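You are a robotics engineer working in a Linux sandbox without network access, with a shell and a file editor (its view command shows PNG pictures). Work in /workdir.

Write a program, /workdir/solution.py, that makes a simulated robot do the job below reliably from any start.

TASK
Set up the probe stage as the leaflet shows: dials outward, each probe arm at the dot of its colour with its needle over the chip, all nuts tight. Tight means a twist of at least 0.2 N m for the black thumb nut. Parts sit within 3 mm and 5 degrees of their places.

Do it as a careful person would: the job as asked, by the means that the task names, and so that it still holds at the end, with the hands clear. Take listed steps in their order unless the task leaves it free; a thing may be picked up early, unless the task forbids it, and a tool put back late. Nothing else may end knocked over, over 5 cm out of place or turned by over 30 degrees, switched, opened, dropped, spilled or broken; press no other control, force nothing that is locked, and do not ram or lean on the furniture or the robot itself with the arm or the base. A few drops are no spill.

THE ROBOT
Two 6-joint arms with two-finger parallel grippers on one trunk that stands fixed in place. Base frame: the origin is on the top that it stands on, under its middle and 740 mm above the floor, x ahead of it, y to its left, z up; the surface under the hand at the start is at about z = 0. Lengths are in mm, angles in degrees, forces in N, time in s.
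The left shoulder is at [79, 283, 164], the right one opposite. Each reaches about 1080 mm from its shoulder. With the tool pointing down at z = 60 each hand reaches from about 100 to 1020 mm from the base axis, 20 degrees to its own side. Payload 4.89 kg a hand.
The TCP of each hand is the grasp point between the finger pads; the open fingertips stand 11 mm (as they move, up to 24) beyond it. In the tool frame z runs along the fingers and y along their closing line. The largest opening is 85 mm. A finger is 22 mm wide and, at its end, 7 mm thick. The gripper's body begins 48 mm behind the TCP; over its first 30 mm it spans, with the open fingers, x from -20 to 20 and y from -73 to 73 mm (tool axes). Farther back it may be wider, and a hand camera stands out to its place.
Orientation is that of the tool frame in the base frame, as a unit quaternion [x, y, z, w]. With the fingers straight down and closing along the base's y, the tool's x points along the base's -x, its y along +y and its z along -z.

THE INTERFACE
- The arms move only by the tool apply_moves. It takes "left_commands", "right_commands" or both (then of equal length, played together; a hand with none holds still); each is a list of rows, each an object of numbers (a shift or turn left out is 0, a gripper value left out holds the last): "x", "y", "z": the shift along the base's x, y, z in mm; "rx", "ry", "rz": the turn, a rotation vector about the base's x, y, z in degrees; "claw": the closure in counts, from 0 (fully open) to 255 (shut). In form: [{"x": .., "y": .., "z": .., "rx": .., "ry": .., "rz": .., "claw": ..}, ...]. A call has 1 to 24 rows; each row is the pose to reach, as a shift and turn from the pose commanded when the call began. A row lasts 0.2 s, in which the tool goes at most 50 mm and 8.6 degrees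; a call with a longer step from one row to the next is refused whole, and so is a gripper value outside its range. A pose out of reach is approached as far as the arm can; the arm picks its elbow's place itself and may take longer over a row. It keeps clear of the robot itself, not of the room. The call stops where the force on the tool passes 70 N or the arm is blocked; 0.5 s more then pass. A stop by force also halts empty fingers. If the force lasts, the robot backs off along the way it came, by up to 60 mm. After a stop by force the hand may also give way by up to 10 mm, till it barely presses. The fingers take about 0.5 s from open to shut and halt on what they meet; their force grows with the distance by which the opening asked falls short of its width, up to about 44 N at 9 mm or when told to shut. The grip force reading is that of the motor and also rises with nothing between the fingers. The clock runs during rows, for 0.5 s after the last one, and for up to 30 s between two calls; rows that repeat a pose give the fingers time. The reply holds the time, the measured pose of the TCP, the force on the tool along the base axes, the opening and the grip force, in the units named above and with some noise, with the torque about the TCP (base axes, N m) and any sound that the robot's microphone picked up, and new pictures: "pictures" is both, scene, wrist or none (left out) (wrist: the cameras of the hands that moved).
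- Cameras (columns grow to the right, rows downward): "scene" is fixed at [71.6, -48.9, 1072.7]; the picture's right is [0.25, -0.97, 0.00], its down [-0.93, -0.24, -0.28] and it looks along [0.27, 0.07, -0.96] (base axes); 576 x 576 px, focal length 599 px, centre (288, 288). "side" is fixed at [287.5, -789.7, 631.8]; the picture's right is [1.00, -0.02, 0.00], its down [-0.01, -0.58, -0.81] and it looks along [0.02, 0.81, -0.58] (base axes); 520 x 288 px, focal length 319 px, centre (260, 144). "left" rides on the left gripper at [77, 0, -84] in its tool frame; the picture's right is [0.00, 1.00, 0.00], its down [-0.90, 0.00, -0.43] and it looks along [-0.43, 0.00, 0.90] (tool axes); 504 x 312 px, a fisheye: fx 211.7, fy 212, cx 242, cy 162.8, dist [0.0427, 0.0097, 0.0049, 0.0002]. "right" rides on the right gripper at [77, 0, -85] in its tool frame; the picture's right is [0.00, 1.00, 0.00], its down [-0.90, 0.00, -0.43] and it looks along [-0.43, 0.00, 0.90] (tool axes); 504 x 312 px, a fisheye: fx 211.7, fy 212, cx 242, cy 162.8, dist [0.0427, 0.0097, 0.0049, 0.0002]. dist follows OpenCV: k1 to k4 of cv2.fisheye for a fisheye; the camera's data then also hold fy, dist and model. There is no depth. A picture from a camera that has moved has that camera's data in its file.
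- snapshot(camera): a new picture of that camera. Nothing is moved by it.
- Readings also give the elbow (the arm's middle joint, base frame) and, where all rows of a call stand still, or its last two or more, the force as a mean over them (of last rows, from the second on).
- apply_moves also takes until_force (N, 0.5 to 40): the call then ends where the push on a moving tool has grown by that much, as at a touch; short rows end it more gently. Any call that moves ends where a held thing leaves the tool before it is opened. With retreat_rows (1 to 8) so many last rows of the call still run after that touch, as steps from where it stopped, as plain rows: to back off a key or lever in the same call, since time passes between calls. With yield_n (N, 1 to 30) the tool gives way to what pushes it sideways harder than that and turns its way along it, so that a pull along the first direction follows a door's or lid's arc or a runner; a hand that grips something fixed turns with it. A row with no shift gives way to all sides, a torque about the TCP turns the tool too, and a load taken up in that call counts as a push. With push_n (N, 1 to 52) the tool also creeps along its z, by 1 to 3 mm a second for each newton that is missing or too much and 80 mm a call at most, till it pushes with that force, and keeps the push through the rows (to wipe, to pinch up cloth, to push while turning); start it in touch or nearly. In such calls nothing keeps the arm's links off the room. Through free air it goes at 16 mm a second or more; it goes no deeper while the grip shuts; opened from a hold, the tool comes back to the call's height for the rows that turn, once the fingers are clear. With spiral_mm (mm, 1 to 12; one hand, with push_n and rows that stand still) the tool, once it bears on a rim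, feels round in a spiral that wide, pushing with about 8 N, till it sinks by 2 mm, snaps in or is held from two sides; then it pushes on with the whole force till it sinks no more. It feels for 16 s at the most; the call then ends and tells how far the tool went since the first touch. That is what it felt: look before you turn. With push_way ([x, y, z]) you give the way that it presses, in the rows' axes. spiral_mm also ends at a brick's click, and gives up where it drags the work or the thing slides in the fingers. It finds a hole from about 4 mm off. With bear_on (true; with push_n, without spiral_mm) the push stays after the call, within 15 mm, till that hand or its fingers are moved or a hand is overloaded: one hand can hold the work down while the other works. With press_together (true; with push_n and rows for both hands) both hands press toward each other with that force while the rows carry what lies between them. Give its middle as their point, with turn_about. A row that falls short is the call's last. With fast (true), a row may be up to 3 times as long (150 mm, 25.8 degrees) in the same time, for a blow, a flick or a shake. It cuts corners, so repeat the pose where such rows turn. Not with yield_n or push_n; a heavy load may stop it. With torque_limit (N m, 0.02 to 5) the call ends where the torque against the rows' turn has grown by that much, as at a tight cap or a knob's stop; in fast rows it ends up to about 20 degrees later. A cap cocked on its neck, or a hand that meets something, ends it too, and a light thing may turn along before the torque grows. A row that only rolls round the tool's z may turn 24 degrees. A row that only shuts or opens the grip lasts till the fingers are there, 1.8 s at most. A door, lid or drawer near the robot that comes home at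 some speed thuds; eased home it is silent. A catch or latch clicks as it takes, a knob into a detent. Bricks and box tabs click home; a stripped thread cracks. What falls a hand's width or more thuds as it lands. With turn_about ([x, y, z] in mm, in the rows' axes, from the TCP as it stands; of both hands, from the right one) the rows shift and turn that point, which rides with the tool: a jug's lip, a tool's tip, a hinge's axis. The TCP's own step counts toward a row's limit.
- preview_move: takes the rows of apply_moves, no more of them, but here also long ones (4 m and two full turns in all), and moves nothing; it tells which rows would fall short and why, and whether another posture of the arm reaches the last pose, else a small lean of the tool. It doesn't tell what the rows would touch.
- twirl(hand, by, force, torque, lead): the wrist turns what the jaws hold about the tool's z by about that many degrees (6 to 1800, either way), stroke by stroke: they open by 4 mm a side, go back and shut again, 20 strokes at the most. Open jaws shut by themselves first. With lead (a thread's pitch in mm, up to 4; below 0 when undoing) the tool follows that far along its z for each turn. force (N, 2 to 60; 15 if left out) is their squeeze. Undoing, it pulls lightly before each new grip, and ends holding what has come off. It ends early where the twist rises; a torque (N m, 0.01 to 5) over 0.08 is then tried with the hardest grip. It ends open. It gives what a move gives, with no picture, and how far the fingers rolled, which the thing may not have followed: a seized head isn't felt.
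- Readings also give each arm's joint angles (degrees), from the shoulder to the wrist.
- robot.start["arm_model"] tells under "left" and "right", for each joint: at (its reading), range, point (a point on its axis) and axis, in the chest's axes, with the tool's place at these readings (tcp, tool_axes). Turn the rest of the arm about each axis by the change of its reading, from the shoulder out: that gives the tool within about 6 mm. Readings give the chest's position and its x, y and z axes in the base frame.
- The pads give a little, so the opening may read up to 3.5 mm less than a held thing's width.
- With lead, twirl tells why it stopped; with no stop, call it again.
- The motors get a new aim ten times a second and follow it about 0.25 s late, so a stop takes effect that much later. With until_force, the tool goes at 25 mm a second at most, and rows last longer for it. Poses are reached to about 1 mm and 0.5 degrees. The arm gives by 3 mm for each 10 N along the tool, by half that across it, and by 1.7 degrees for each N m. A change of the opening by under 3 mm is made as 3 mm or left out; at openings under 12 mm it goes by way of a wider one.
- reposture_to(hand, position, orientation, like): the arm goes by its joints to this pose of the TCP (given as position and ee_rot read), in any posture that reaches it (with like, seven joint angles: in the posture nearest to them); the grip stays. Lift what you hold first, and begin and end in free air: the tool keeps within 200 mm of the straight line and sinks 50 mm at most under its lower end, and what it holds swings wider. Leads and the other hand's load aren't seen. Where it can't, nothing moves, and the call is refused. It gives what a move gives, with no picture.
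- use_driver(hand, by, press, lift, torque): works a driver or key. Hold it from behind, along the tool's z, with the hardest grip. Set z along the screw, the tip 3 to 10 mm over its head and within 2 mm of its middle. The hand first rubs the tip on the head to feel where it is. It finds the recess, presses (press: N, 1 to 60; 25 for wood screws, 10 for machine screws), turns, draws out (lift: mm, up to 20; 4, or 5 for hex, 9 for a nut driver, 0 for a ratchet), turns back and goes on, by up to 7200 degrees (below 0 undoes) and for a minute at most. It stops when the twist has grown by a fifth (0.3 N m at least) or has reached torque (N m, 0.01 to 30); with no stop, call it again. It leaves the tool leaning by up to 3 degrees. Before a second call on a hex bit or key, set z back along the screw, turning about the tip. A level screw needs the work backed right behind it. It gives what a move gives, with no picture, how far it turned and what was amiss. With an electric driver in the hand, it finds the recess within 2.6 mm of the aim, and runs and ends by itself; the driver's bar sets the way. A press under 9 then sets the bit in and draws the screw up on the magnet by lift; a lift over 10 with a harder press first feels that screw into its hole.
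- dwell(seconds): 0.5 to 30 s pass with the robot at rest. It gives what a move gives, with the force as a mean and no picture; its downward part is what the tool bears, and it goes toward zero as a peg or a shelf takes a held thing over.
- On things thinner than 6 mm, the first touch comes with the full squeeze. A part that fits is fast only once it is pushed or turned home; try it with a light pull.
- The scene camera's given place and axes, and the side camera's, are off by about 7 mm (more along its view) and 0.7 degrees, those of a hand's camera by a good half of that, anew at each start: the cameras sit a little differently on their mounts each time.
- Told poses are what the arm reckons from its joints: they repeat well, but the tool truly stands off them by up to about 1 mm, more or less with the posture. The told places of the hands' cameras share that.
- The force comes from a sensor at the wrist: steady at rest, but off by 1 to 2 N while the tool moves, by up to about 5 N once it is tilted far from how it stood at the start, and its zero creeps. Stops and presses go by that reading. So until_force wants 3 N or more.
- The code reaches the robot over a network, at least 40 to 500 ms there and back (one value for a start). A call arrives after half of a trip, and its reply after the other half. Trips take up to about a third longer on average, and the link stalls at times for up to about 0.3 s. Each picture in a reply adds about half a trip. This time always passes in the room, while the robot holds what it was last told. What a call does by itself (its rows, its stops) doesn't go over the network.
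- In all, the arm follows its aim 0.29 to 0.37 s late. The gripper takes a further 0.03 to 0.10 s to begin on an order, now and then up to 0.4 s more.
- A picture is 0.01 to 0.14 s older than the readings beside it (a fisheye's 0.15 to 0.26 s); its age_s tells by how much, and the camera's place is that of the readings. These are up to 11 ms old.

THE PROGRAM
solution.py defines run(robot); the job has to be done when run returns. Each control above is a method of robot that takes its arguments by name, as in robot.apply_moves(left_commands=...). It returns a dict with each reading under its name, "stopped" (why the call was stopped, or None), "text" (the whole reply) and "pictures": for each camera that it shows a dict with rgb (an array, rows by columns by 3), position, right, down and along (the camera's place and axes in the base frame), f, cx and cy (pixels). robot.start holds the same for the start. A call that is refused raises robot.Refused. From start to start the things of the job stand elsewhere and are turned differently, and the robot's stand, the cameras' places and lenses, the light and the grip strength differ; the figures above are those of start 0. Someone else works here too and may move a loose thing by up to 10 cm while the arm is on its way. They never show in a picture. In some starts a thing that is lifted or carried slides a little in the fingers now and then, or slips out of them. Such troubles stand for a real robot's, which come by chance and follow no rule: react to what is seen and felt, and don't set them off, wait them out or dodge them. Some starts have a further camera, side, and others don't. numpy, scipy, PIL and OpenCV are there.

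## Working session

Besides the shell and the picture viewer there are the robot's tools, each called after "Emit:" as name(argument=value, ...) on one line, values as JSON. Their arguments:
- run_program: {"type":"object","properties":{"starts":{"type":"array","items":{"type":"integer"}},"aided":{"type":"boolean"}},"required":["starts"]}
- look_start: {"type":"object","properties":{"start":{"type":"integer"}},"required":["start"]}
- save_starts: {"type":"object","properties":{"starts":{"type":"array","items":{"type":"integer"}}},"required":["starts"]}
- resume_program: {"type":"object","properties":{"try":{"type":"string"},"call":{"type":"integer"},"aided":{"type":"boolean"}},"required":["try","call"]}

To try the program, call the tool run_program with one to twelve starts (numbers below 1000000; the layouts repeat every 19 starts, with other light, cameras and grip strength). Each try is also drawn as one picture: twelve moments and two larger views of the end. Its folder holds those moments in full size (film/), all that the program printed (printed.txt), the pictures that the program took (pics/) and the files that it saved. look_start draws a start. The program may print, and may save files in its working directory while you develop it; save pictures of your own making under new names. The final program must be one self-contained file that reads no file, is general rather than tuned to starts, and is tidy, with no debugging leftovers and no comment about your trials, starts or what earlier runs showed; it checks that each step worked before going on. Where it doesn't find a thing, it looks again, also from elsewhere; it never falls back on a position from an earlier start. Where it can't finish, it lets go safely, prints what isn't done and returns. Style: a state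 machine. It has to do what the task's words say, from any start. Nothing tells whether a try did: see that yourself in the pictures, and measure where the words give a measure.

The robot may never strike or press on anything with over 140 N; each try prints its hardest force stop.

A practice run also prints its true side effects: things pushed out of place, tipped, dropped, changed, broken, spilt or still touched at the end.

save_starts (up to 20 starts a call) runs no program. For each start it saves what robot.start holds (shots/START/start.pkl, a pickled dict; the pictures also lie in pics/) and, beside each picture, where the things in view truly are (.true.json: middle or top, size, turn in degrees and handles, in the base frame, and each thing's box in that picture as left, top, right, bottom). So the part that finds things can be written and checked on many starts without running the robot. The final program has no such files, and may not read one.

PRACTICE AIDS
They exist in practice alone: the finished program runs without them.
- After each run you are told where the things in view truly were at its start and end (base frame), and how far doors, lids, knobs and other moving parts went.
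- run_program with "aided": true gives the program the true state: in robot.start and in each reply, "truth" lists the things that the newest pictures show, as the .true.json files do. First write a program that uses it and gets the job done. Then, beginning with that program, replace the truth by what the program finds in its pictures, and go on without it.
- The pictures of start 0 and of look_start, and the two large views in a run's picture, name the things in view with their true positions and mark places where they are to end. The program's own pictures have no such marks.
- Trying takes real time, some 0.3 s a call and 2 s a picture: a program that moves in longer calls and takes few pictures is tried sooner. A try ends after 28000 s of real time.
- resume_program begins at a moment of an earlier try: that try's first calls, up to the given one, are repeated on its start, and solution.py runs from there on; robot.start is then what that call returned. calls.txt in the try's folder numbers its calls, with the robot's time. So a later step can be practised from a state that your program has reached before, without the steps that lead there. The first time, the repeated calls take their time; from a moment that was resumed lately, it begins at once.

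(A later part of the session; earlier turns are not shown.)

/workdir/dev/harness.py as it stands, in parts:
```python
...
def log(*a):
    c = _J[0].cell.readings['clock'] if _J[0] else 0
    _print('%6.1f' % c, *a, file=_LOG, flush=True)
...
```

```bash
cd /workdir; cat > dev/show.sh <<'EOF'
#!/bin/sh
sed -e "s/stopped in row \([0-9]*\) ([a-z]* hand): the force on the tool changed by as much as was asked.*/TOUCH \1/" -e "s/'until_force'/uf/" $1/log.txt | tr -s ' ' | cut -c1-${2:-190}
EOF
chmod +x dev/show.sh; dev/show.sh runs/010_start1 | head -125
```

```text
 0.0 LOCATE #0
 1.0 apply l 1 {} [659.4 356.5 340. ] F [ 1.1 -0.1 -0.8] o 85.1 
 6.1 CALIBRATE #1
 44.6 SURVEY #9
 95.2 preview refused right [114.6 181.5 199.5] [297.8 206.9 212.4]
 95.2 preview refused right [114.6 181.5 199.5] [297.8 206.9 212.4]
 111.5 missing {}
 111.5 red(250,-248,t0) blu(198,227,t0) gre(251,227,t0) chu(355,359,t0) yel(142,-262,t138) pos(20,-117,t0) pos(306,179,t0) pos(306,269,t0) pos(268,-404,t14) chi(454,-260,t0) thu(245,287,t0) 
 111.5 cpu 14
 111.5 INSPECT chuck #24
 131.4 seen in [24, 25] [355.4 359.6 8.3] yaw -61.5 tilt 0.0 sup 0.54 share 0.89 lead 101 | err [ 0.5 -0.4 0.3] yaw -62/74 tilt 0/0
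 131.4 GRASP chuck #26
 131.4 plan 1 left lean 0/0 yaw -17 tip [0. 0. 6.5] cost 0 slack 14
 139.9 hover #26 shift [-1.1 0.2 0. ] yaw 0.0 sup 0.69 share 0.83 | err [-0.7 -0.2 0.3] yaw -62/74 tilt 0/0
 144.7 apply l 10 {uf: 6} [354.9 360.2 34.6] F [ 0.2 -0.2 -0.3] o 67.3 
 147.0 apply l 1 {} [354.7 360.1 34.5] F [ 0.2 -0.7 0.2] o 54.1 
 148.7 CARRY chuck #27
 148.7 in hand #27 fit 0 shift [ 0.9 -0.3 -0. ] turn [ 0.3 0.8 -0. ] sup 0.68 | err [-0.5 -0.3 -0.1] yaw -61/74 tilt 1/0
 153.6 INSERT the chuck #28
 153.6 in hand #28 fit 0 shift [ 1.1 -0.3 -0.1] turn [ 0.3 -1. 0. ] sup 0.52 | err [-0.6 -0.5 0.5] yaw -60/76 tilt 2/1
 153.6 stage [-0.4 0.1 -0.3 0. 0. 0.1]
 159.3 apply l 14 {uf: 7} [273.9 -9.9 52.5] F [ 0. -0.1 -2.6] o 54.1 TOUCH 14
 159.3 lowered to [272.6 -9.8 26. ] yaw -59.9 tilt 0.2 height -0.0
 160.7 apply l 1 {} [273.9 -9.9 52.5] F [-0.1 0.2 0.1] o 67.7 
 162.5 CHECK the chuck #30
 168.8 seen in [29, 30] [272.9 -10.2 25.6] yaw 127.0 tilt 0.0 sup 0.66 share 0.95 lead 59 | err [-0.1 -0.2 -0.4] yaw 127/76 tilt 0/0
 168.8 stage [-0.4 -0.2 -0.2 -0. 0. 0. ]
 168.8 misfit [ 0.5 -0.2 0. ]
 168.8 INSPECT chip carrier #31
 179.6 seen in [31, 32] [ 453.5 -259.9 7.8] yaw -2.1 tilt 0.0 sup 0.75 share 0.92 lead 265 | err [-0.5 0.1 -0.7] yaw -2/-2 tilt 0/0
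 179.6 GRASP chip carrier #33
 179.6 plan 1 right lean 0/0 yaw 28 tip [0. 0. 6.5] cost 7 slack 14
 191.1 hover #33 shift [ 0.9 -0.2 0. ] yaw -0.1 sup 0.80 share 0.88 | err [ 0.4 -0.1 -0.7] yaw -2/-2 tilt 0/0
 196.1 apply r 10 {uf: 6} [ 454.6 -259.8 37.1] F [-0.4 -0.1 0.2] o 50.2 
 198.0 apply r 1 {} [ 454.3 -259.8 37.3] F [-0.4 -0.4 0.4] o 35.6 
 199.7 CARRY chip carrier #34
 199.7 in hand #34 fit 0 shift [ 0.5 -0.3 0.3] turn [ 0. -0.7 0.3] sup 0.65 | err [ 0. -0.3 -0.4] yaw -2/-2 tilt 1/0
 205.2 INSERT the chip carrier #35
 205.2 in hand #35 fit 0 shift [0.3 0.2 0.2] turn [ 0.1 -1.6 0.7] sup 0.83 | err [ 0.3 -0.6 -0.8] yaw -90/-90 tilt 1/1
 205.2 stage [ 0.3 0.1 0.1 -0. -0. -0. ]
 210.3 apply r 11 {uf: 7} [273.9 -10.8 67.4] F [-1. -0.6 5.5] o 35.6 
 210.3 lowered to [273.6 -10. 37.9] yaw -90.6 tilt 0.3 height -0.1
 212.2 apply r 1 {} [273.9 -10.9 67.3] F [0. 0. 0.5] o 50.5 
 214.2 CHECK the chip carrier #37
 224.2 seen in [36, 37, 38] [273.4 -9.5 37.8] yaw -90.4 tilt 0.0 sup 0.91 share 0.26 lead 330 | err [ 0.4 -0.5 -0.7] yaw -90/-90 tilt 0/0
 224.2 stage [ 0.2 0.1 -0.1 -0. 0. -0. ]
 224.2 misfit [ 0.7 -0.1 0.3]
 224.2 INSPECT positioner #39
 232.3 seen in [39, 40] [306.1 179.8 7.9] yaw 89.8 tilt 0.0 sup 0.46 share 0.87 lead 110 | err [ 0.1 -0.7 -0.1] yaw 90/90 tilt 0/0
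 232.3 GRASP positioner #41
 232.3 plan 1 left lean 0/0 yaw -90 tip [ 0. 0. 18.5] cost 0 slack 14
 241.2 hover #41 shift [-0.7 0.1 -0. ] yaw 0.2 sup 0.72 share 0.91 | err [-0.7 -0.7 -0.1] yaw 90/90 tilt 0/0
 245.9 apply l 10 {uf: 6} [305.2 179.9 50. ] F [ 0.2 0.3 -0.2] o 42.2 
 247.8 apply l 1 {} [305.2 179.9 50.1] F [0.1 0.6 0.2] o 28.1 
 249.6 CARRY positioner #42
 249.6 in hand #42 fit 0 shift [ 0.2 -0.3 0.2] turn [-0.1 -0.2 0.1] sup 0.61 | err [-0.2 -0.3 -0.6] yaw 90/90 tilt 1/0
 253.4 INSERT the positioner at the red dot #43
 253.4 in hand #43 fit 0 shift [-0. -0.5 0.2] turn [-0.1 -0.4 -0.2] sup 0.75 | err [-0.5 0.1 0.3] yaw 58/58 tilt 0/1
 253.4 stage [ 0. 0.4 0.4 -0. 0. 0. ]
 258.9 apply l 13 {uf: 7} [316.7 59.2 94.6] F [ 0.2 -0.4 -1.2] o 28.1 
 262.1 apply l 12 {uf: 7} [316.8 59.5 68.5] F [0.5 1. 0.8] o 28.1 TOUCH 12
 262.1 lowered to [316.4 59.9 26.2] yaw 58.2 tilt 0.1 height 0.2
 263.8 apply l 1 {} [316.8 59.4 68.5] F [0.4 0.9 0.2] o 41.6 
 265.7 CHECK the positioner at the red dot #45
 270.3 seen in [44, 45] [316.3 59.5 26.1] yaw 58.0 tilt 0.0 sup 0.64 share 0.78 lead 132 | err [-0.3 0. 0.1] yaw 58/58 tilt 0/0
 270.3 stage [0. 0.3 0.1 0. 0. 0.1]
 270.3 misfit [0.1 0. 0. ]
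 270.3 INSPECT positioner #46
 278.7 seen in [46, 47] [305.5 270. 7.7] yaw 90.0 tilt 0.0 sup 0.62 share 0.79 lead 87 | err [-0.5 -0.5 -0.3] yaw 90/90 tilt 0/0
 278.7 GRASP positioner #48
 278.7 plan 1 left lean 0/0 yaw -90 tip [ 0. 0. 18.5] cost 0 slack 14
 287.4 hover #48 shift [ 0. -0.1 0. ] yaw 0.1 sup 0.76 share 0.88 | err [-0.5 -0.7 -0.3] yaw 90/90 tilt 0/0
 292.1 apply l 10 {uf: 6} [305.7 269.9 49.4] F [0.5 0. 0.5] o 42.2 
 294.1 apply l 1 {} [305.6 269.9 49.6] F [0. 0.1 1.3] o 28.1 
 295.8 CARRY positioner #49
 295.8 in hand #49 fit 0 shift [ 0.1 -0.8 0. ] turn [-0.2 -0.1 0.3] sup 0.73 | err [-0.3 0.3 -0.3] yaw 90/90 tilt 0/0
 299.7 INSERT the positioner at the yellow dot #50
 299.7 in hand #50 fit 0 shift [ 0.7 -0.7 -0.1] turn [-0.1 -0.6 0.2] sup 0.74 | err [-0.6 0.1 -0.5] yaw 122/122 tilt 0/1
 299.7 stage [-0.6 0.3 0.1 -0. 0. 0.1]
 305.2 apply l 13 {uf: 7} [230.1 59. 93.6] F [ 0.3 -0.1 -1.1] o 28.1 
 308.4 apply l 12 {uf: 7} [230.3 59.5 67.9] F [0.8 0.1 0.9] o 28.1 TOUCH 12
 308.4 lowered to [229.3 60.1 25.9] yaw 122.1 tilt 0.2 height -0.1
 309.7 apply l 1 {} [230.3 59.5 67.9] F [0.6 0.1 0.6] o 41.6 
 311.6 CHECK the positioner at the yellow dot #52
 316.2 seen in [51, 52] [229.2 59.7 25.8] yaw 121.9 tilt 0.0 sup 0.67 share 0.59 lead 133 | err [-0.2 0.2 -0.2] yaw 122/122 tilt 0/0
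 316.2 stage [-0.3 0.2 0.1 -0. 0. 0.1]
 316.2 misfit [ 0.3 -0.3 0.2]
 316.2 INSPECT positioner #53
 328.4 seen in [53, 54] [ 18.9 -116.5 -0.2] yaw 49.7 tilt 0.0 sup 0.63 share 0.90 lead 141 | err [ 0.1 -0.6 -0.2] yaw 50/49 tilt 0/0
 328.4 GRASP positioner #55
 328.4 plan 1 right lean 0/0 yaw 50 tip [ 0. 0. 18.5] cost 0 slack 14
 344.6 hover #55 shift [ 1.1 -0.2 0.1] yaw -0.5 sup 0.71 share 0.88 | err [ 1.2 -0.8 -0.1] yaw 49/49 tilt 0/0
 349.3 apply r 10 {uf: 6} [ 19.7 -116.7 41.8] F [ 0.2 0.2 -0.1] o 41.6 
 351.2 apply r 1 {} [ 19.6 -116.8 41.8] F [ 0.2 -0.2 0.4] o 28.1 
 353.0 CARRY positioner #56
 353.0 in hand #56 fit 0 shift [-0.4 -0.5 0.2] turn [ 0.1 -0. -0.1] sup 0.67 | err [ 0.3 -0.3 -0.5] yaw 49/49 tilt 0/0
 358.7 INSERT the positioner at the blue dot #57
 358.7 in hand #57 fit 0 shift [-0.5 0.3 0.1] turn [ 0. -0.2 -0.1] sup 0.68 | err [ 0.7 -0.1 -0.6] yaw -58/-58 tilt 0/0
 358.7 stage [ 0.5 -0.3 -0.1 -0. -0. -0. ]
 364.2 apply r 13 {uf: 7} [316.2 -79.6 93.1] F [ 0.4 -0.2 -0.7] o 28.1 
 367.5 apply r 12 {uf: 7} [316.3 -79.4 67.7] F [ 0.3 -0.1 0.6] o 28.1 TOUCH 12
 367.5 lowered to [316.9 -79.7 25.5] yaw -58.3 tilt 0.3 height -0.5
 368.8 apply r 1 {} [316.2 -79.4 67.7] F [ 0.2 -0.1 0.3] o 41.6 
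 370.8 CHECK the positioner at the blue dot #59
 376.2 seen in [58, 59] [316.8 -79.2 25.9] yaw -58.2 tilt 0.0 sup 0.66 share 0.50 lead 99 | err [ 0.3 0.3 -0.1] yaw -58/-58 tilt 0/0
 376.2 stage [ 0.4 0.4 -0.1 -0. 0. 0. ]
 376.2 misfit [ 0.2 -0.1 0.2]
 376.2 INSPECT positioner #60
 388.3 seen in [60, 61] [ 269.4 -401.5 5.5] yaw -108.3 tilt 11.7 sup 0.76 share 0.91 lead 162 | err [ 1. 0. -0.1] yaw -108/-108 tilt 12/13
 388.3 GRASP positioner #62
 388.3 plan 1 left lean 4/15 yaw -108 tip [-0.5 0. 18.9] cost 0 slack 14
 398.2 hover #62 shift [-0.5 0.1 0. ] yaw 0.4 sup 0.81 share 0.90 | err [ 0.5 0.1 -0.1] yaw -108/-108 tilt 12/13
 402.9 apply l 10 {uf: 6} [ 270.7 -403.7 48.4] F [ 0.4 0.2 -0.1] o 41.9 
 404.2 apply l 1 {} [ 270.6 -403.7 48.4] F [0.6 0. 0.6] o 28.1 
 405.9 CARRY positioner #63
 405.9 in hand #63 fit 0 shift [ 0.8 -0.4 0.4] turn [ 0.5 0.7 -0. ] sup 0.80 | err [0.2 0.4 0.9] yaw -108/-108 tilt 13/13
 410.2 INSERT the positioner at the green dot #64
 410.2 in hand #64 fit 0 shift [ 0.2 -0.2 0.4] turn [ 0.6 0.6 -0. ] sup 0.82 | err [0.4 0.5 0.1] yaw -122/-122 tilt 0/0
 410.2 stage [-0.2 -0.1 -0.2 0. 0. 0. ]
 415.8 apply l 13 {uf: 7} [233.3 -74.5 93.5] F [-0.2 0.1 -0.2] o 28.1 
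 419.2 apply l 12 {uf: 7} [233.7 -73.6 68.4] F [0. 0.8 0.4] o 28.1 TOUCH 12
 419.2 lowered to [229.9 -79.4 26.4] yaw -122.3 tilt 0.3 height 0.4
 420.5 apply l 1 {} [233.7 -73.6 68.3] F [-0.3 0.9 0.4] o 41.6 
 422.4 CHECK the positioner at the green dot #66
 427.0 seen in [65, 66] [229.5 -79.6 26. ] yaw -122.2 tilt 0.0 sup 0.64 share 0.53 lead 60 | err [ 0. -0.1 0. ] yaw -122/-122 tilt 0/0
```

```bash
cd /workdir; dev/show.sh runs/010_start1 | sed -n '126,$p' | grep -v "apply . 1 {}\|apply . 10 {uf: 6}.*o [0-9.]* $\|GRASP\|CARRY\|hover\|CHECK" | awk '{t=$1+0} t<470 || (t>540 && t<1080) || t>1540' | cut -c1-175
```

```text
 427.0 stage [-0.5 -0. -0.4 -0. -0. 0.1]
 427.0 misfit [0.5 0.4 0.3]
 427.0 INSPECT red probe arm #67
 438.8 seen in [67, 68] [ 249.9 -250.3 16. ] yaw -89.8 tilt 0.0 sup 0.69 share 0.75 lead 102 | err [-0.2 -0.3 -0.5] yaw -90/-90 tilt 0/0
 438.8 plan 1 left lean 0/0 yaw -90 tip [-2. 0. 5.5] cost 4 slack 14
 438.8 preview refused right [ 451.2 -454.2 370.1] [ 430. -285.8 370. ]
 438.8 preview refused right [ 451.2 -454.2 370.1] [ 430. -285.8 370.1]
 454.9 in hand #70 fit 0 shift [ 0.1 -0.4 0.3] turn [-0. 0.3 -0.2] sup 0.83 | err [-0.3 0.2 -0.2] yaw -90/-90 tilt 1/0
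 461.3 INSERT the red probe arm at the red dot #71
 461.3 in hand #71 fit 0 shift [1.3 0.4 0.4] turn [ 0. -0.8 -0.3] sup 0.54 | err [-0.2 -0.4 -1.1] yaw 58/58 tilt 1/1
 461.3 stage [-0.3 -0.1 -0.1 0. 0. 0.1]
 467.9 apply l 18 {uf: 7} [316. 58.7 86. ] F [ 0.1 -0.2 2.1] o 11.9 TOUCH 18
 467.9 lowered to [315.7 59.3 55.9] yaw 58.2 tilt 0.3 height -0.1
 548.4 seen in [81, 82, 83, 84] [228.7 -78.8 55.7] yaw -123.5 tilt 0.0 sup 0.62 share 0.47 lead 57 | err [-0.4 -0.3 -0.8] yaw -123/-122 tilt 0/0
 548.4 stage [-0.4 -0. -0.2 -0. 0. 0.1]
 548.4 misfit [ 1.1 -0.2 1.5]
 548.4 INSPECT blue probe arm #85
 555.6 seen in [85, 86] [196.4 230. 16. ] yaw 89.7 tilt 0.0 sup 0.83 share 0.72 lead 86 | err [-0.7 -0. -0.5] yaw 90/90 tilt 0/0
 555.6 plan 1 right lean 0/0 yaw 90 tip [-2. 0. 5.5] cost 4 slack 14
 577.9 in hand #88 fit 0 shift [-0. -0.5 0.3] turn [-0. 1. -0.] sup 0.65 | err [ 0.6 0.3 -0.9] yaw 90/90 tilt 1/0
 584.3 INSERT the blue probe arm at the blue dot #89
 584.3 in hand #89 fit 0 shift [-0.5 0. 0.2] turn [ 0. 0.2 -0.2] sup 0.66 | err [-0.4 -1.1 -1.2] yaw -58/-58 tilt 1/0
 584.3 stage [ 0.5 0. -0.1 -0. -0. 0. ]
 590.8 apply r 18 {uf: 7} [315.2 -77.4 85.6] F [-1.4 -1. 5.7] o 11.9 
 590.8 lowered to [316.5 -79.6 55.7] yaw -57.9 tilt 0.2 height -0.3
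 598.9 seen in [90, 91] [316.7 -79.3 55.7] yaw -58.9 tilt 0.0 sup 0.63 share 0.56 lead 57 | err [ 0.7 -0.2 -0.8] yaw -59/-58 tilt 0/0
 598.9 stage [ 0.4 0.2 -0.1 -0. 0. -0. ]
 598.9 misfit [ 0.3 -0.2 0.9]
 598.9 INSPECT yellow probe arm #92
 610.6 seen in [92, 93, 94] [ 132.6 -258.2 7.6] yaw -122.7 tilt 87.3 sup 0.63 share 0.79 lead 205 | err [-0.1 0.1 0.7] yaw -123/-123 tilt 87/90
 610.6 plan 3 right lean 41/90 yaw 56 tip [-3. -1. 6.] cost 0 slack 14
 625.1 in hand #96 fit 0 shift [ 0.8 -1. 0.2] turn [-0.1 0.1 -0.1] sup 0.65 | err [ 0.7 -0.9 1.7] yaw -123/-123 tilt 87/87
 630.3 SET_DOWN yellow probe arm #97
 630.3 in hand #97 fit 0 shift [ 0.9 -1. 0.3] turn [-0.1 0.9 -0. ] sup 0.69 | err [ 0.2 -0.9 -0.2] yaw -77/-64 tilt 90/90
 634.1 apply r 8 {uf: 4} [ 342.4 -258.1 50.5] F [-2.9 -1.3 1.7] o 11.9 TOUCH 7
 634.1 lowered to [ 337.3 -240. 29.9] yaw 138.5 tilt 90.2 height -0.1
 637.4 INSPECT yellow probe arm #98
 644.9 seen in [98, 99] [ 336.9 -240. 29.9] yaw -164.9 tilt 90.0 sup 0.74 share 0.61 lead 87 | err [ 0.3 -0.6 -0.1] yaw -165/1 tilt 90/90
 644.9 plan 2 right lean 45/45 yaw 6 tip [-5.1 0. 9.1] cost 8 slack 14
 657.9 in hand #101 fit 0 shift [ 0.3 -0.4 0. ] turn [-0.4 -0.1 -0.3] sup 0.81 | err [-0.1 -0. -0.2] yaw 139/50 tilt 90/90
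 663.0 SET_DOWN yellow probe arm #102
 663.0 in hand #102 fit 0 shift [ 0.4 -0.1 0. ] turn [-0.4 0.4 -0.2] sup 0.70 | err [-0.6 -0.1 0.3] yaw -0/0 tilt 1/2
 667.0 apply r 8 {uf: 4} [ 403.6 -170.4 34.6] F [-1.3 -0.6 2.7] o 11.9 TOUCH 7
 667.0 lowered to [ 425.8 -170.7 8.3] yaw 0.2 tilt 0.2 height 0.3
 670.3 INSPECT yellow probe arm #103
 677.0 seen in [103, 104] [ 426. -170.4 8.5] yaw 0.4 tilt 2.4 sup 0.78 share 0.67 lead 143 | err [ 0.2 -0.7 0.1] yaw 0/0 tilt 2/1
 677.0 plan 1 right lean 2/0 yaw 0 tip [-2. 0. 5.5] cost 4 slack 14
 689.4 in hand #106 fit 0 shift [0.9 0. 0.2] turn [-0. 0.7 -0.2] sup 0.61 | err [-0.1 -0.5 1. ] yaw 1/1 tilt 3/1
 695.5 INSERT the yellow probe arm at the yellow dot #107
 695.5 in hand #107 fit 0 shift [ 1.3 -1. 0.3] turn [-0.1 0.3 -0.6] sup 0.70 | err [ 0.9 -0.5 0.4] yaw 122/122 tilt 1/2
 695.5 stage [ 0.3 -0.1 -0.2 -0. 0. -0.1]
 700.5 apply r 18 {uf: 7} [229.5 58.1 98.4] F [ 0.1 -0.3 0.5] o 11.9 TOUCH 11
 700.5 lowered to [229.8 59.3 68.4] yaw 122.1 tilt 0.3 height 12.4
 702.0 in hand #108 fit 0 shift [ 0.9 -0.7 0.3] turn [ 0. -0.4 -0.7] sup 0.71 | err [ 0.8 -0.4 -0.1] yaw 122/121 tilt 1/2
 702.0 stage [ 0.1 -0. -0.2 -0. 0. -0. ]
 708.5 apply r 18 {uf: 7} [229.6 58.5 86.3] F [-0.2 0.2 0.5] o 11.9 TOUCH 18
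 708.5 lowered to [229.8 59.5 56.3] yaw 121.6 tilt 0.3 height 0.3
 716.2 seen in [109, 110] [229.9 59.8 55.9] yaw 121.7 tilt 1.0 sup 0.71 share 0.52 lead 46 | err [ 1. -0.1 -0.3] yaw 122/121 tilt 1/0
 716.2 stage [ 0.4 -0. 0.2 -0. 0. -0.1]
 716.2 misfit [ 0.6 -0.3 1. ]
 716.2 INSPECT thumb nut #111
 723.9 seen in [111, 112] [130.6 153.2 0.5] yaw -111.0 tilt 0.0 sup 0.82 share 0.84 lead 156 | err [0.6 0.2 0.5] yaw -111/-68 tilt 0/0
 723.9 plan 1 right lean 0/0 yaw 84 tip [0. 0. 4.] cost 0 slack 14
 737.2 in hand #114 fit 0 shift [ 1.2 -0.8 0.4] turn [-0.1 -0.2 0. ] sup 0.64 | err [ 0.5 -0.6 0. ] yaw -111/-68 tilt 1/0
 740.8 INSERT the thumb nut at the yellow dot #115
 740.8 in hand #115 fit 0 shift [ 0.8 -0.4 0.6] turn [ 0. -0.6 0. ] sup 0.76 | err [ 0.6 -0.7 0.4] yaw -118/-75 tilt 1/1
 740.8 stage [ 0.1 0.2 -0.4 -0. 0. 0. ]
 745.5 apply r 11 {uf: 7} [229.2 60. 102.6] F [ 0.4 -0.6 -0.2] o 25.1 TOUCH 10
 745.5 lowered to [229.3 59.1 74.2] yaw -118.1 tilt 0.3 height -1.3
 753.5 seen in [116, 117] [229.7 59.2 74.5] yaw 71.9 tilt 0.0 sup 0.74 share 0.45 lead 184 | err [0.7 0.2 0.5] yaw 72/-73 tilt 0/0
 753.5 stage [-0.2 -0.2 0.3 -0. 0. 0. ]
 753.5 misfit [ 0.4 -1.3 0. ]
 753.5 TIGHTEN the thumb nut at the yellow dot #118
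 759.1 apply r 9 {uf: 6} [229.4 59.3 102.8] F [-0.2 0.1 -0.3] o 40.3 
 824.3 twirl r 0 {'by': 1200, 'force': 15, 'torque': 0.3, 'lead': 1.25} [229.1 59.6 98. ] F [-0.4 -0.3 -0.9] o 38.0 ['fingers rolled: 1180.0', 'strokes: 7']
 886.5 twirl r 0 {'by': 1200, 'force': 15, 'torque': 0.3, 'lead': 1.25} [228.5 58.5 95. ] F [-0.3 -0.1 -0.7] o 38.0 ['fingers rolled: 900.0', 'strokes: 6']
 910.2 twirl r 0 {'by': 1200, 'force': 15, 'torque': 0.3, 'lead': 1.25} [228.4 58.5 94.6] F [-0.5 0. -0.4] o 38.0 the twist at the wrist rose to the torque asked for ['fingers
 918.8 seen in [118, 119] [228.6 58.7 68. ] yaw -173.9 tilt 0.0 sup 0.66 share 0.44 lead 146 | err [ 0.6 -0.3 0. ] yaw -174/-95 tilt 0/0
 918.8 stage [-0.5 -0.4 -0.2 -0. 0. 0.2]
 918.8 misfit [ 0.1 -7.3 0. ]
 918.8 INSPECT thumb nut #120
 926.9 seen in [120, 121] [244.4 287.9 8.4] yaw -99.2 tilt 0.0 sup 0.78 share 0.90 lead 134 | err [ 0.4 -0.1 0.4] yaw -99/-139 tilt 0/0
 926.9 plan 1 right lean 0/0 yaw 81 tip [0. 0. 4.] cost 0 slack 14
 939.5 in hand #123 fit 0 shift [-0.1 -1.1 0.3] turn [-0.1 1.8 0. ] sup 0.78 | err [ 0.6 -0.4 -0.4] yaw -99/-138 tilt 2/0
 943.7 INSERT the thumb nut at the red dot #124
 943.7 in hand #124 fit 0 shift [-0.1 -0.8 0.6] turn [-0.1 1.6 0. ] sup 0.74 | err [ 0.9 -0.7 0. ] yaw -92/-131 tilt 0/2
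 943.7 stage [-0.4 -0.6 0.1 0. 0. 0.2]
 948.6 apply r 11 {uf: 7} [314.6 58.5 102.2] F [-0.3 -0.1 0.2] o 24.8 TOUCH 11
 948.6 lowered to [315.5 59.2 73.9] yaw -91.8 tilt 0.2 height -1.6
 956.5 seen in [125, 126] [315.4 59.2 74. ] yaw -91.4 tilt 0.0 sup 0.76 share 0.15 lead 199 | err [ 0.4 -0.8 0. ] yaw -91/-129 tilt 0/0
 956.5 stage [-0.5 -0.1 -0.1 0. 0. 0.3]
 956.5 misfit [ 0.2 -1.4 0. ]
 956.5 TIGHTEN the thumb nut at the red dot #127
 962.1 apply r 9 {uf: 6} [316.1 58.8 102.9] F [-0.5 0.3 -0.2] o 39.6 
1025.4 twirl r 0 {'by': 1200, 'force': 15, 'torque': 0.3, 'lead': 1.25} [315. 58.8 99.5] F [-0.5 0.1 -0.4] o 38.9 ['fingers rolled: 1000.0', 'strokes: 7']
1575.2 twirl l 0 {'by': 1200, 'force': 15, 'torque': 0.3, 'lead': 1.25} [228. -80.2 95.7] F [ 0.1 0.4 -0.5] o 39.3 the twist at the wrist rose to the torque asked for ['finger
1582.6 seen in [145, 146] [227.4 -80.4 67.5] yaw -119.5 tilt 0.0 sup 0.76 share 0.31 lead 183 | err [-0.6 -0.4 -0.5] yaw -120/-1 tilt 0/0
1582.6 stage [-2.2 -0.6 -0.4 -0. 0. 0.1]
1582.6 misfit [ 0.1 -7.6 0. ]
1582.6 REVIEW #147
1588.4 !! The probe stage is set up and all nuts are tight.
```

```bash
cd /workdir; dev/show.sh runs/010_start2 | grep -v "apply . 1 {}\|apply . 10 {uf: 6}.*o [0-9.]* $\|GRASP\|CARRY\|hover" | awk '{t=$1+0} t>170' | cut -c1-200 | head -90
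```

```text
 171.8 apply l 14 {uf: 7} [273.1 -9.6 53.6] F [-0.3 -0.5 -1.9] o 54.1 TOUCH 14
 171.8 lowered to [271.5 -9.3 26.6] yaw -90.4 tilt 0.3 height 0.6
 175.0 CHECK the chuck #30
 180.4 seen in [29, 30] [271.8 -9.9 26.3] yaw 146.7 tilt 0.0 sup 0.56 share 0.96 lead 42 | err [-1.2 0.1 0.3] yaw 147/-80 tilt 0/0
 180.4 stage [-0.6 -0.7 -0.2 0. 0. -0.2]
 180.4 misfit [0.4 0.5 0. ]
 180.4 INSPECT chip carrier #31
 190.8 seen in [31, 32] [ 378.8 -313.2 7.8] yaw 81.0 tilt 0.0 sup 0.57 share 0.91 lead 265 | err [-1.2 -0.2 -0.7] yaw 81/81 tilt 0/0
 190.8 plan 1 right lean 0/0 yaw 21 tip [0. 0. 6.5] cost 7 slack 14
 207.1 in hand #34 fit 0 shift [-0.6 0.9 0. ] turn [ 0.1 -2.2 0.7] sup 0.67 | err [ 0.1 1. -0.7] yaw 81/81 tilt 2/0
 216.2 INSERT the chip carrier #35
 216.2 in hand #35 fit 2 shift [ 1.1 -0.8 0.2] turn [ 0. -3.8 0.8] sup 0.78 | err [-0. 1. -0.9] yaw -90/-90 tilt 2/2
 216.2 stage [ 1.1 0.6 -0.2 -0. -0. 0.2]
 220.9 apply r 11 {uf: 7} [271.8 -10.5 67.9] F [0.2 0.4 0.5] o 35.5 TOUCH 10
 220.9 lowered to [273.4 -8.6 38.4] yaw -89.8 tilt 0.4 height 0.4
 224.1 CHECK the chip carrier #37
 233.2 seen in [36, 37, 38] nothing
 233.2 !! check: the chip carrier does not sit as it should
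 233.2 !! SETBACK
 233.2 RECOVER the chip carrier #39
 233.2 SEARCH the chip carrier #39
 245.9 missing {'chip carrier': 1}
 245.9 SURVEY #42
 317.3 missing {'chip carrier': 1}
 317.3 red(316,-177,t0) blu(197,229,t0) gre(222,215,t90) yel(217,-183,t0) pos(9,-115,t0) pos(24,101,t0) pos(299,-401,t14) pos(320,185,t0) thu(252,306,t0) thu(71,177,t0) thu(200,-287,t0) thu(
 317.3 cpu 15
 317.3 SURVEY #59
 470.3 preview refused left [ 25.4 810.9 370.3] [430. 285.9 370. ]
 470.3 preview refused left [ 25.4 810.9 370.3] [430. 285.9 370.3]
 470.3 preview refused left [ 25.4 810.9 370.3] [430. 285.9 370. ]
 470.3 preview refused left [ 25.4 810.9 370.3] [430. 285.9 370. ]
 487.1 preview refused left [429.8 285.9 369.8] [382. 646.1 370. ]
 487.1 preview refused left [429.8 285.9 369.8] [382. 646.1 370. ]
 487.1 preview refused left [429.8 285.9 369.8] [382. 646.1 370. ]
 487.1 preview refused left [429.8 285.9 369.8] [382. 646.1 370. ]
 502.0 missing {'chip carrier': 1}
 502.0 red(316,-177,t0) blu(197,228,t0) gre(221,214,t90) yel(217,-182,t3) pos(9,-115,t0) pos(298,-401,t14) pos(318,184,t0) pos(22,99,t0) thu(289,-284,t0) thu(200,-287,t0) thu(71,176,t0) thu(
 502.0 cpu 27
 502.0 SURVEY #84
 579.0 preview refused left [382.3 646.9 369.8] [-100. -442.4 158.1]
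 579.0 preview refused left [382.3 646.9 369.8] [-100. -442.4 158.1]
 589.9 apply l 18 {} [ -27.5 -362.3 210. ] F [ 0.2 -0.7 -0.2] o 85.1 ['left hand out of reach, approached as far as the arm can: row 13 (row 13: the arm would meet the other arm; short by 29
 589.9 !! survey: the hand fell short of its aim
 589.9 missing {'chip carrier': 1}
 589.9 red(316,-177,t0) blu(197,228,t0) gre(221,214,t90) yel(217,-182,t3) pos(9,-115,t0) pos(298,-401,t14) pos(318,184,t0) pos(22,99,t0) thu(289,-284,t0) thu(200,-287,t0) thu(71,176,t0) thu(
 589.9 !! SETBACK
 589.9 RECOVER #96
 589.9 SURVEY #96
 746.7 missing {'green probe arm': 1, 'chip carrier': 1}
 746.7 red(316,-177,t0) blu(196,227,t0) yel(216,-183,t5) pos(8,-116,t0) pos(299,-401,t14) pos(319,184,t0) pos(22,99,t0) thu(289,-284,t0) thu(200,-287,t0) thu(251,305,t0) thu(71,175,t0)
 746.7 cpu 30
 746.7 INSPECT positioner #122
 766.7 seen in [122, 123] [318.5 183.6 8. ] yaw -120.7 tilt 0.0 sup 0.43 share 0.79 lead 133 | err [-0.8 -0. -0. ] yaw -121/-120 tilt 0/0
 766.7 plan 1 left lean 0/0 yaw -121 tip [ 0. 0. 18.5] cost 0 slack 14
 780.0 in hand #125 fit 0 shift [0.4 0.2 0.1] turn [ 0.1 -0.1 0.2] sup 0.56 | err [-0.4 -0.1 -0.1] yaw -120/-120 tilt 1/1
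 784.1 INSERT the positioner at the green dot #126
 784.1 in hand #126 fit 0 shift [ 0.8 0.2 -0.4] turn [ 0.2 -0.1 0.3] sup 0.68 | err [-0. 0.2 0.4] yaw -122/-122 tilt 0/0
 784.1 stage [-0.3 -0.9 -0.3 0. 0. -0.1]
 789.5 apply l 13 {uf: 7} [228.7 -80.5 93.3] F [-0.9 -1.2 -0.6] o 28.0 
 791.7 apply l 12 {uf: 7} [228.7 -80.2 73.2] F [-0.8 -1. -1.1] o 28.0 TOUCH 7
 791.7 lowered to [229.2 -79.7 31.5] yaw -122.5 tilt 0.2 height 5.5
 793.8 in hand #127 fit 0 shift [ 1.2 0. -0.6] turn [0.1 0.1 0.4] sup 0.68 | err [0.5 0.1 0.3] yaw -123/-122 tilt 0/0
 793.8 stage [-0.3 -0.8 -0.3 0. 0. -0.1]
 798.7 apply l 13 {uf: 7} [228.1 -80.5 110.4] F [-0.4 -0.3 0.8] o 28.0 TOUCH 11
 798.7 lowered to [228.7 -79.5 68.9] yaw -122.1 tilt 0.2 height 42.9
 800.2 in hand #128 fit 0 shift [ 1.1 0.4 -0.8] turn [0.2 0.1 0.5] sup 0.69 | err [-0.3 0.5 0.8] yaw -122/-122 tilt 0/0
 800.2 stage [-0.2 -1.1 -0.3 0. 0. -0.1]
 805.1 apply l 13 {uf: 7} [228. -80.1 110.3] F [-0.2 0.2 0.7] o 28.0 TOUCH 11
 805.1 lowered to [229.2 -79.6 69. ] yaw -122.2 tilt 0.3 height 43.0
 806.6 !! insert: the positioner at the green dot does not go into its place
 806.6 !! SETBACK
 806.6 RECOVER the positioner at the green dot #129
 812.8 apply l 16 {uf: 4} [422.2 -90.6 50. ] F [-0.6 -1. 1.1] o 28.0 TOUCH 11
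 812.8 lowered to [423. -89.7 8.7] yaw -120.1 tilt 0.3 height -17.3
 816.0 INSPECT chip carrier #129
 827.9 seen in [129, 130, 131] nothing
 827.9 !! inspect: the chip carrier is no longer there
 827.9 !! SETBACK
 827.9 RECOVER chip carrier #132
 827.9 SEARCH chip carrier #132
 839.3 missing {'chip carrier': 1}
 839.3 INSPECT positioner #135
 848.0 seen in [135, 136] [422.1 -90.8 6.8] yaw -120.0 tilt 0.0 sup 0.40 share 0.87 lead 110 | err [-1.2 -0.4 -1.2] yaw -120/-120 tilt 0/0
 848.0 plan 1 right lean 0/0 yaw 60 tip [ 0. 0. 18.5] cost 0 slack 14
 863.8 in hand #138 fit 0 shift [-0.3 0.1 -0.1] turn [-0. -0.5 -0.2] sup 0.66 | err [ 1.1 0.8 -1. ] yaw -119/-119 tilt 0/0
 867.3 INSERT the positioner at the green dot #139
 867.3 in hand #139 fit 0 shift [ 0.4 0.5 -0.1] turn [ 0.1 -1.1 0.3] sup 0.60 | err [ 0.3 0.7 -1. ] yaw -123/-122 tilt 1/0
 867.3 stage [ 0.2 0.5 0.1 0. -0. 0.2]
 872.8 apply r 13 {uf: 7} [230.3 -77.9 93.4] F [ 0.3 -0.4 -0.3] o 28.0 
 876.1 apply r 12 {uf: 7} [230.6 -78.2 67.2] F [-0.8 1.2 5.5] o 28.0 
```

```bash
cd /workdir; dev/show.sh runs/010_start1 260 | awk '{t=$1+0} t>950' | grep "twirl\|stage\|uf: 6.*o [34][0-9]" | sed "s/{'by.*1.25}//; s/the twist at the wrist rose to the torque asked for/TIGHT/" | cut -c1-150; cut -c1-150 runs/006_start1/printed.txt | head -24; dev/show.sh runs/010_start2 420| grep "fall short\|out of reach"
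```

```text
 956.5 stage [-0.5 -0.1 -0.1 0. 0. 0.3]
 962.1 apply r 9 {uf: 6} [316.1 58.8 102.9] F [-0.5 0.3 -0.2] o 39.6 
1025.4 twirl r 0  [315. 58.8 99.5] F [-0.5 0.1 -0.4] o 38.9 ['fingers rolled: 1000.0', 'strokes: 7']
1087.2 twirl r 0  [314.6 59.2 97.7] F [-0.4 0.1 -0.2] o 38.9 ['fingers rolled: 900.0', 'strokes: 6']
1130.9 twirl r 0  [314.6 59.4 96.7] F [-0.5 0.1 -0.4] o 39.3 TIGHT ['fingers rolled: 284.0', 'strokes: 5']
1138.5 stage [-0.4 -0.3 -0.2 0. 0. 0.4]
1158.3 apply r 10 {uf: 6} [ 322.2 -358.5 36.6] F [-0.4 0. 0. ] o 39.9 
1165.8 stage [-0.3 -0.4 -0.1 -0. 0. 0.4]
1181.9 stage [-0.2 -0.5 0.1 -0. 0. 0.4]
1187.5 apply r 9 {uf: 6} [316.4 -79.7 103.5] F [-0.5 0. -0.1] o 40.3 
1252.0 twirl r 0  [315.5 -79.6 99.6] F [-0.7 -0.2 -0.9] o 38.9 ['fingers rolled: 1140.0', 'strokes: 7']
1314.4 twirl r 0  [315.4 -79.7 96.3] F [-0.8 0. -0.6] o 38.9 ['fingers rolled: 900.0', 'strokes: 6']
1349.0 twirl r 0  [315.6 -79.9 95.8] F [-0.7 -0.2 -0.6] o 39.3 TIGHT ['fingers rolled: 140.0', 'strokes: 4']
1356.6 stage [-1.1 -0.9 -0.2 0. -0. 0.2]
1385.5 apply l 10 {uf: 6} [ 168.2 -325.2 36.8] F [-0.2 0. 0.1] o 39.9 
1392.8 stage [-1.9 -0.9 -0.3 0. 0. 0.2]
1411.6 stage [-2. -0.8 -0.3 -0. 0. 0.2]
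1417.2 apply l 9 {uf: 6} [229. -79.9 103.3] F [0.7 0.3 0.2] o 39.9 
1478.6 twirl l 0  [228. -80.2 100.4] F [ 0. -0.1 -1. ] o 38.9 ['fingers rolled: 930.0', 'strokes: 6']
1539.6 twirl l 0  [228.5 -80.7 97.2] F [ 0.2 -0.7 -0.8] o 38.9 ['fingers rolled: 900.0', 'strokes: 6']
1575.2 twirl l 0  [228. -80.2 95.7] F [ 0.1 0.4 -0.5] o 39.3 TIGHT ['fingers rolled: 310.0', 'strokes: 4']
1582.6 stage [-2.2 -0.6 -0.4 -0. 0. 0.1]
1588.4 !! The probe stage is set up and all nuts are tight.
start 98 121.0 [315.7, 58.7, 103.3] q7 -10.6 F [-0.5, -0.3, 0.9] T [0.05, -0.09, 0.0] o 25.7 26.9 ["stopped in row 5 (right hand): the force on the to
press 100 122.1 [315.7, 58.7, 103.3] q7 -10.6 F [-0.4, -0.1, 0.7] T [0.06, -0.08, 0.01] o 25.7 26.9 []
first 105 124.6 [316.8, 60.1, 102.7] q7 164.7 F [2.2, 6.4, 1.5] T [0.08, -0.02, 0.02] o 25.7 27.0 []
open 108 126.3 [316.7, 60.1, 102.6] q7 165.0 F [-0.1, 0.0, 0.3] T [0.01, -0.03, 0.0] o 37.6 0.1 []
back 110 130.2 [315.4, 58.7, 101.5] q7 -165.2 F [0.0, 0.0, 0.6] T [0.0, 0.0, 0.0] o 37.6 0.0 []
shut 111 131.5 [315.4, 58.7, 101.6] q7 -165.1 F [0.1, -0.3, 1.2] T [0.01, -0.01, 0.01] o 26.1 26.6 []
turn 121 135.4 [316.0, 58.5, 100.7] q7 164.9 F [0.5, -0.5, 0.4] T [0.07, 0.08, 0.02] o 26.1 27.3 []
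open 123 136.7 [316.0, 58.5, 100.7] q7 164.9 F [0.4, -0.2, 0.2] T [0.04, 0.06, 0.0] o 38.0 0.2 []
back 125 140.6 [315.9, 58.8, 101.2] q7 -165.2 F [-0.1, -0.1, 0.2] T [0.04, -0.02, -0.02] o 38.0 0.1 []
shut 127 141.9 [315.8, 59.0, 101.1] q7 -165.1 F [-0.2, 0.5, 0.8] T [0.08, 0.02, -0.02] o 26.1 26.6 []
turn 138 145.8 [316.1, 58.8, 100.2] q7 165.0 F [0.2, -0.2, 0.2] T [0.09, -0.07, 0.02] o 26.1 27.5 []
open 140 147.1 [316.1, 58.6, 100.2] q7 165.0 F [-0.2, -0.3, 0.2] T [0.03, -0.04, -0.01] o 38.0 0.1 []
refused row 1 steps farther than a row can; nothing moved
back 140 147.1 [316.1, 58.6, 100.2] q7 165.0 F [-0.2, -0.3, 0.2] T [0.03, -0.04, -0.01] o 38.0 0.1 []
shut 142 148.8 [316.1, 58.6, 100.3] q7 165.0 F [0.0, -0.2, 0.5] T [0.04, -0.03, 0.01] o 26.1 26.8 []
refused the rows must be a list of 1 to 24 entries
refused the rows must be a list of 1 to 24 entries
turn 142 148.8 [316.1, 58.6, 100.3] q7 165.0 F [0.0, -0.2, 0.5] T [0.04, -0.03, 0.01] o 26.1 26.8 []
open 144 150.6 [316.1, 58.6, 100.3] q7 165.0 F [-0.1, -0.4, 0.3] T [0.04, -0.03, 0.0] o 38.0 0.1 []
refused row 1 steps farther than a row can; nothing moved
back 144 150.6 [316.1, 58.6, 100.3] q7 165.0 F [-0.1, -0.4, 0.3] T [0.04, -0.03, 0.0] o 38.0 0.1 []
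shut 146 152.2 [316.1, 58.6, 100.4] q7 165.0 F [0.0, 0.0, 0.6] T [0.03, -0.04, 0.0] o 26.1 26.7 []
refused the rows must be a list of 1 to 24 entries
refused the rows must be a list of 1 to 24 entries
 589.9 apply l 18 {} [ -27.5 -362.3 210. ] F [ 0.2 -0.7 -0.2] o 85.1 ['left hand out of reach, approached as far as the arm can: row 13 (row 13: the arm would meet the other arm; short by 29.0 mm and 2.0 degrees)']
```

View /workdir/runs/010_start1/film.png

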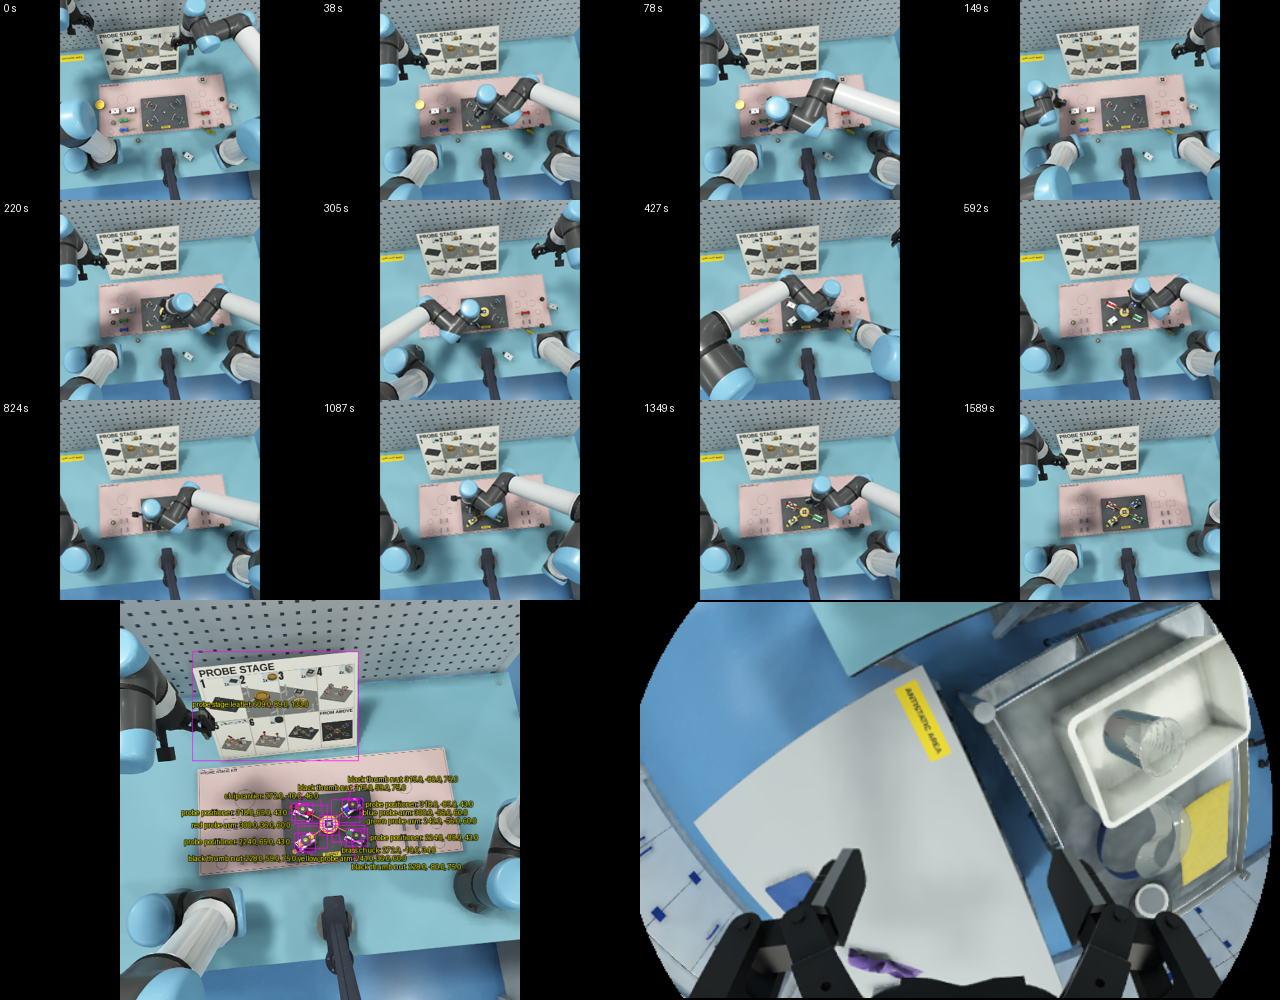

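```bash
cd /workdir; ls dev dev/src runs; wc -l dev/src/*.py; cat dev/build.sh
```

```text
dev:
build.sh
cal0.py
cam0.py
collect.py
corr1.npy
corr1b.npy
data.py
e1.py
e2.py
e3.py
e4.py
e5.py
ed.py
geo.py
harness.py
layouts.py
mock.py
mont.py
show.sh
src
stop_early.py
t1.py
t10.py
t11.py
t12.py
t13.py
t14.py
t15.py
t16.py
t17.py
t18.py
t2.py
t20.py
t3.py
t4.py
t5.py
t6.py
t7.py
t8.py
t9.py
why.py
xlib.py

dev/src:
00_head.py
10_geometry.py
20_body.py
30_model.py
35_kit.py
40_picture.py
44_stage.py
46_search.py
48_bench.py
50_motion.py
55_planning.py
60_job.py

runs:
002_start0
003_start1
004_start1
005_start1
006_start1
007_start6
007_start7
007_start8
008_start0
008_start10
008_start12
008_start18
008_start2
008_start3
008_start5
008_start9
009_start0
009_start1
009_start2
010_start0
010_start1
010_start2
    14 dev/src/00_head.py
   212 dev/src/10_geometry.py
   115 dev/src/20_body.py
   106 dev/src/30_model.py
   135 dev/src/35_kit.py
   156 dev/src/40_picture.py
    60 dev/src/44_stage.py
   311 dev/src/46_search.py
    95 dev/src/48_bench.py
   340 dev/src/50_motion.py
   209 dev/src/55_planning.py
   528 dev/src/60_job.py
  2281 total
#!/bin/sh
# usage: build.sh [harness [extra]]
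cd /workdir; cat dev/src/*.py > solution.py
for f in "$@"; do cat dev/$f.py >> solution.py; done
python3 -c "exec(open('solution.py').read())" && wc -l solution.py
```

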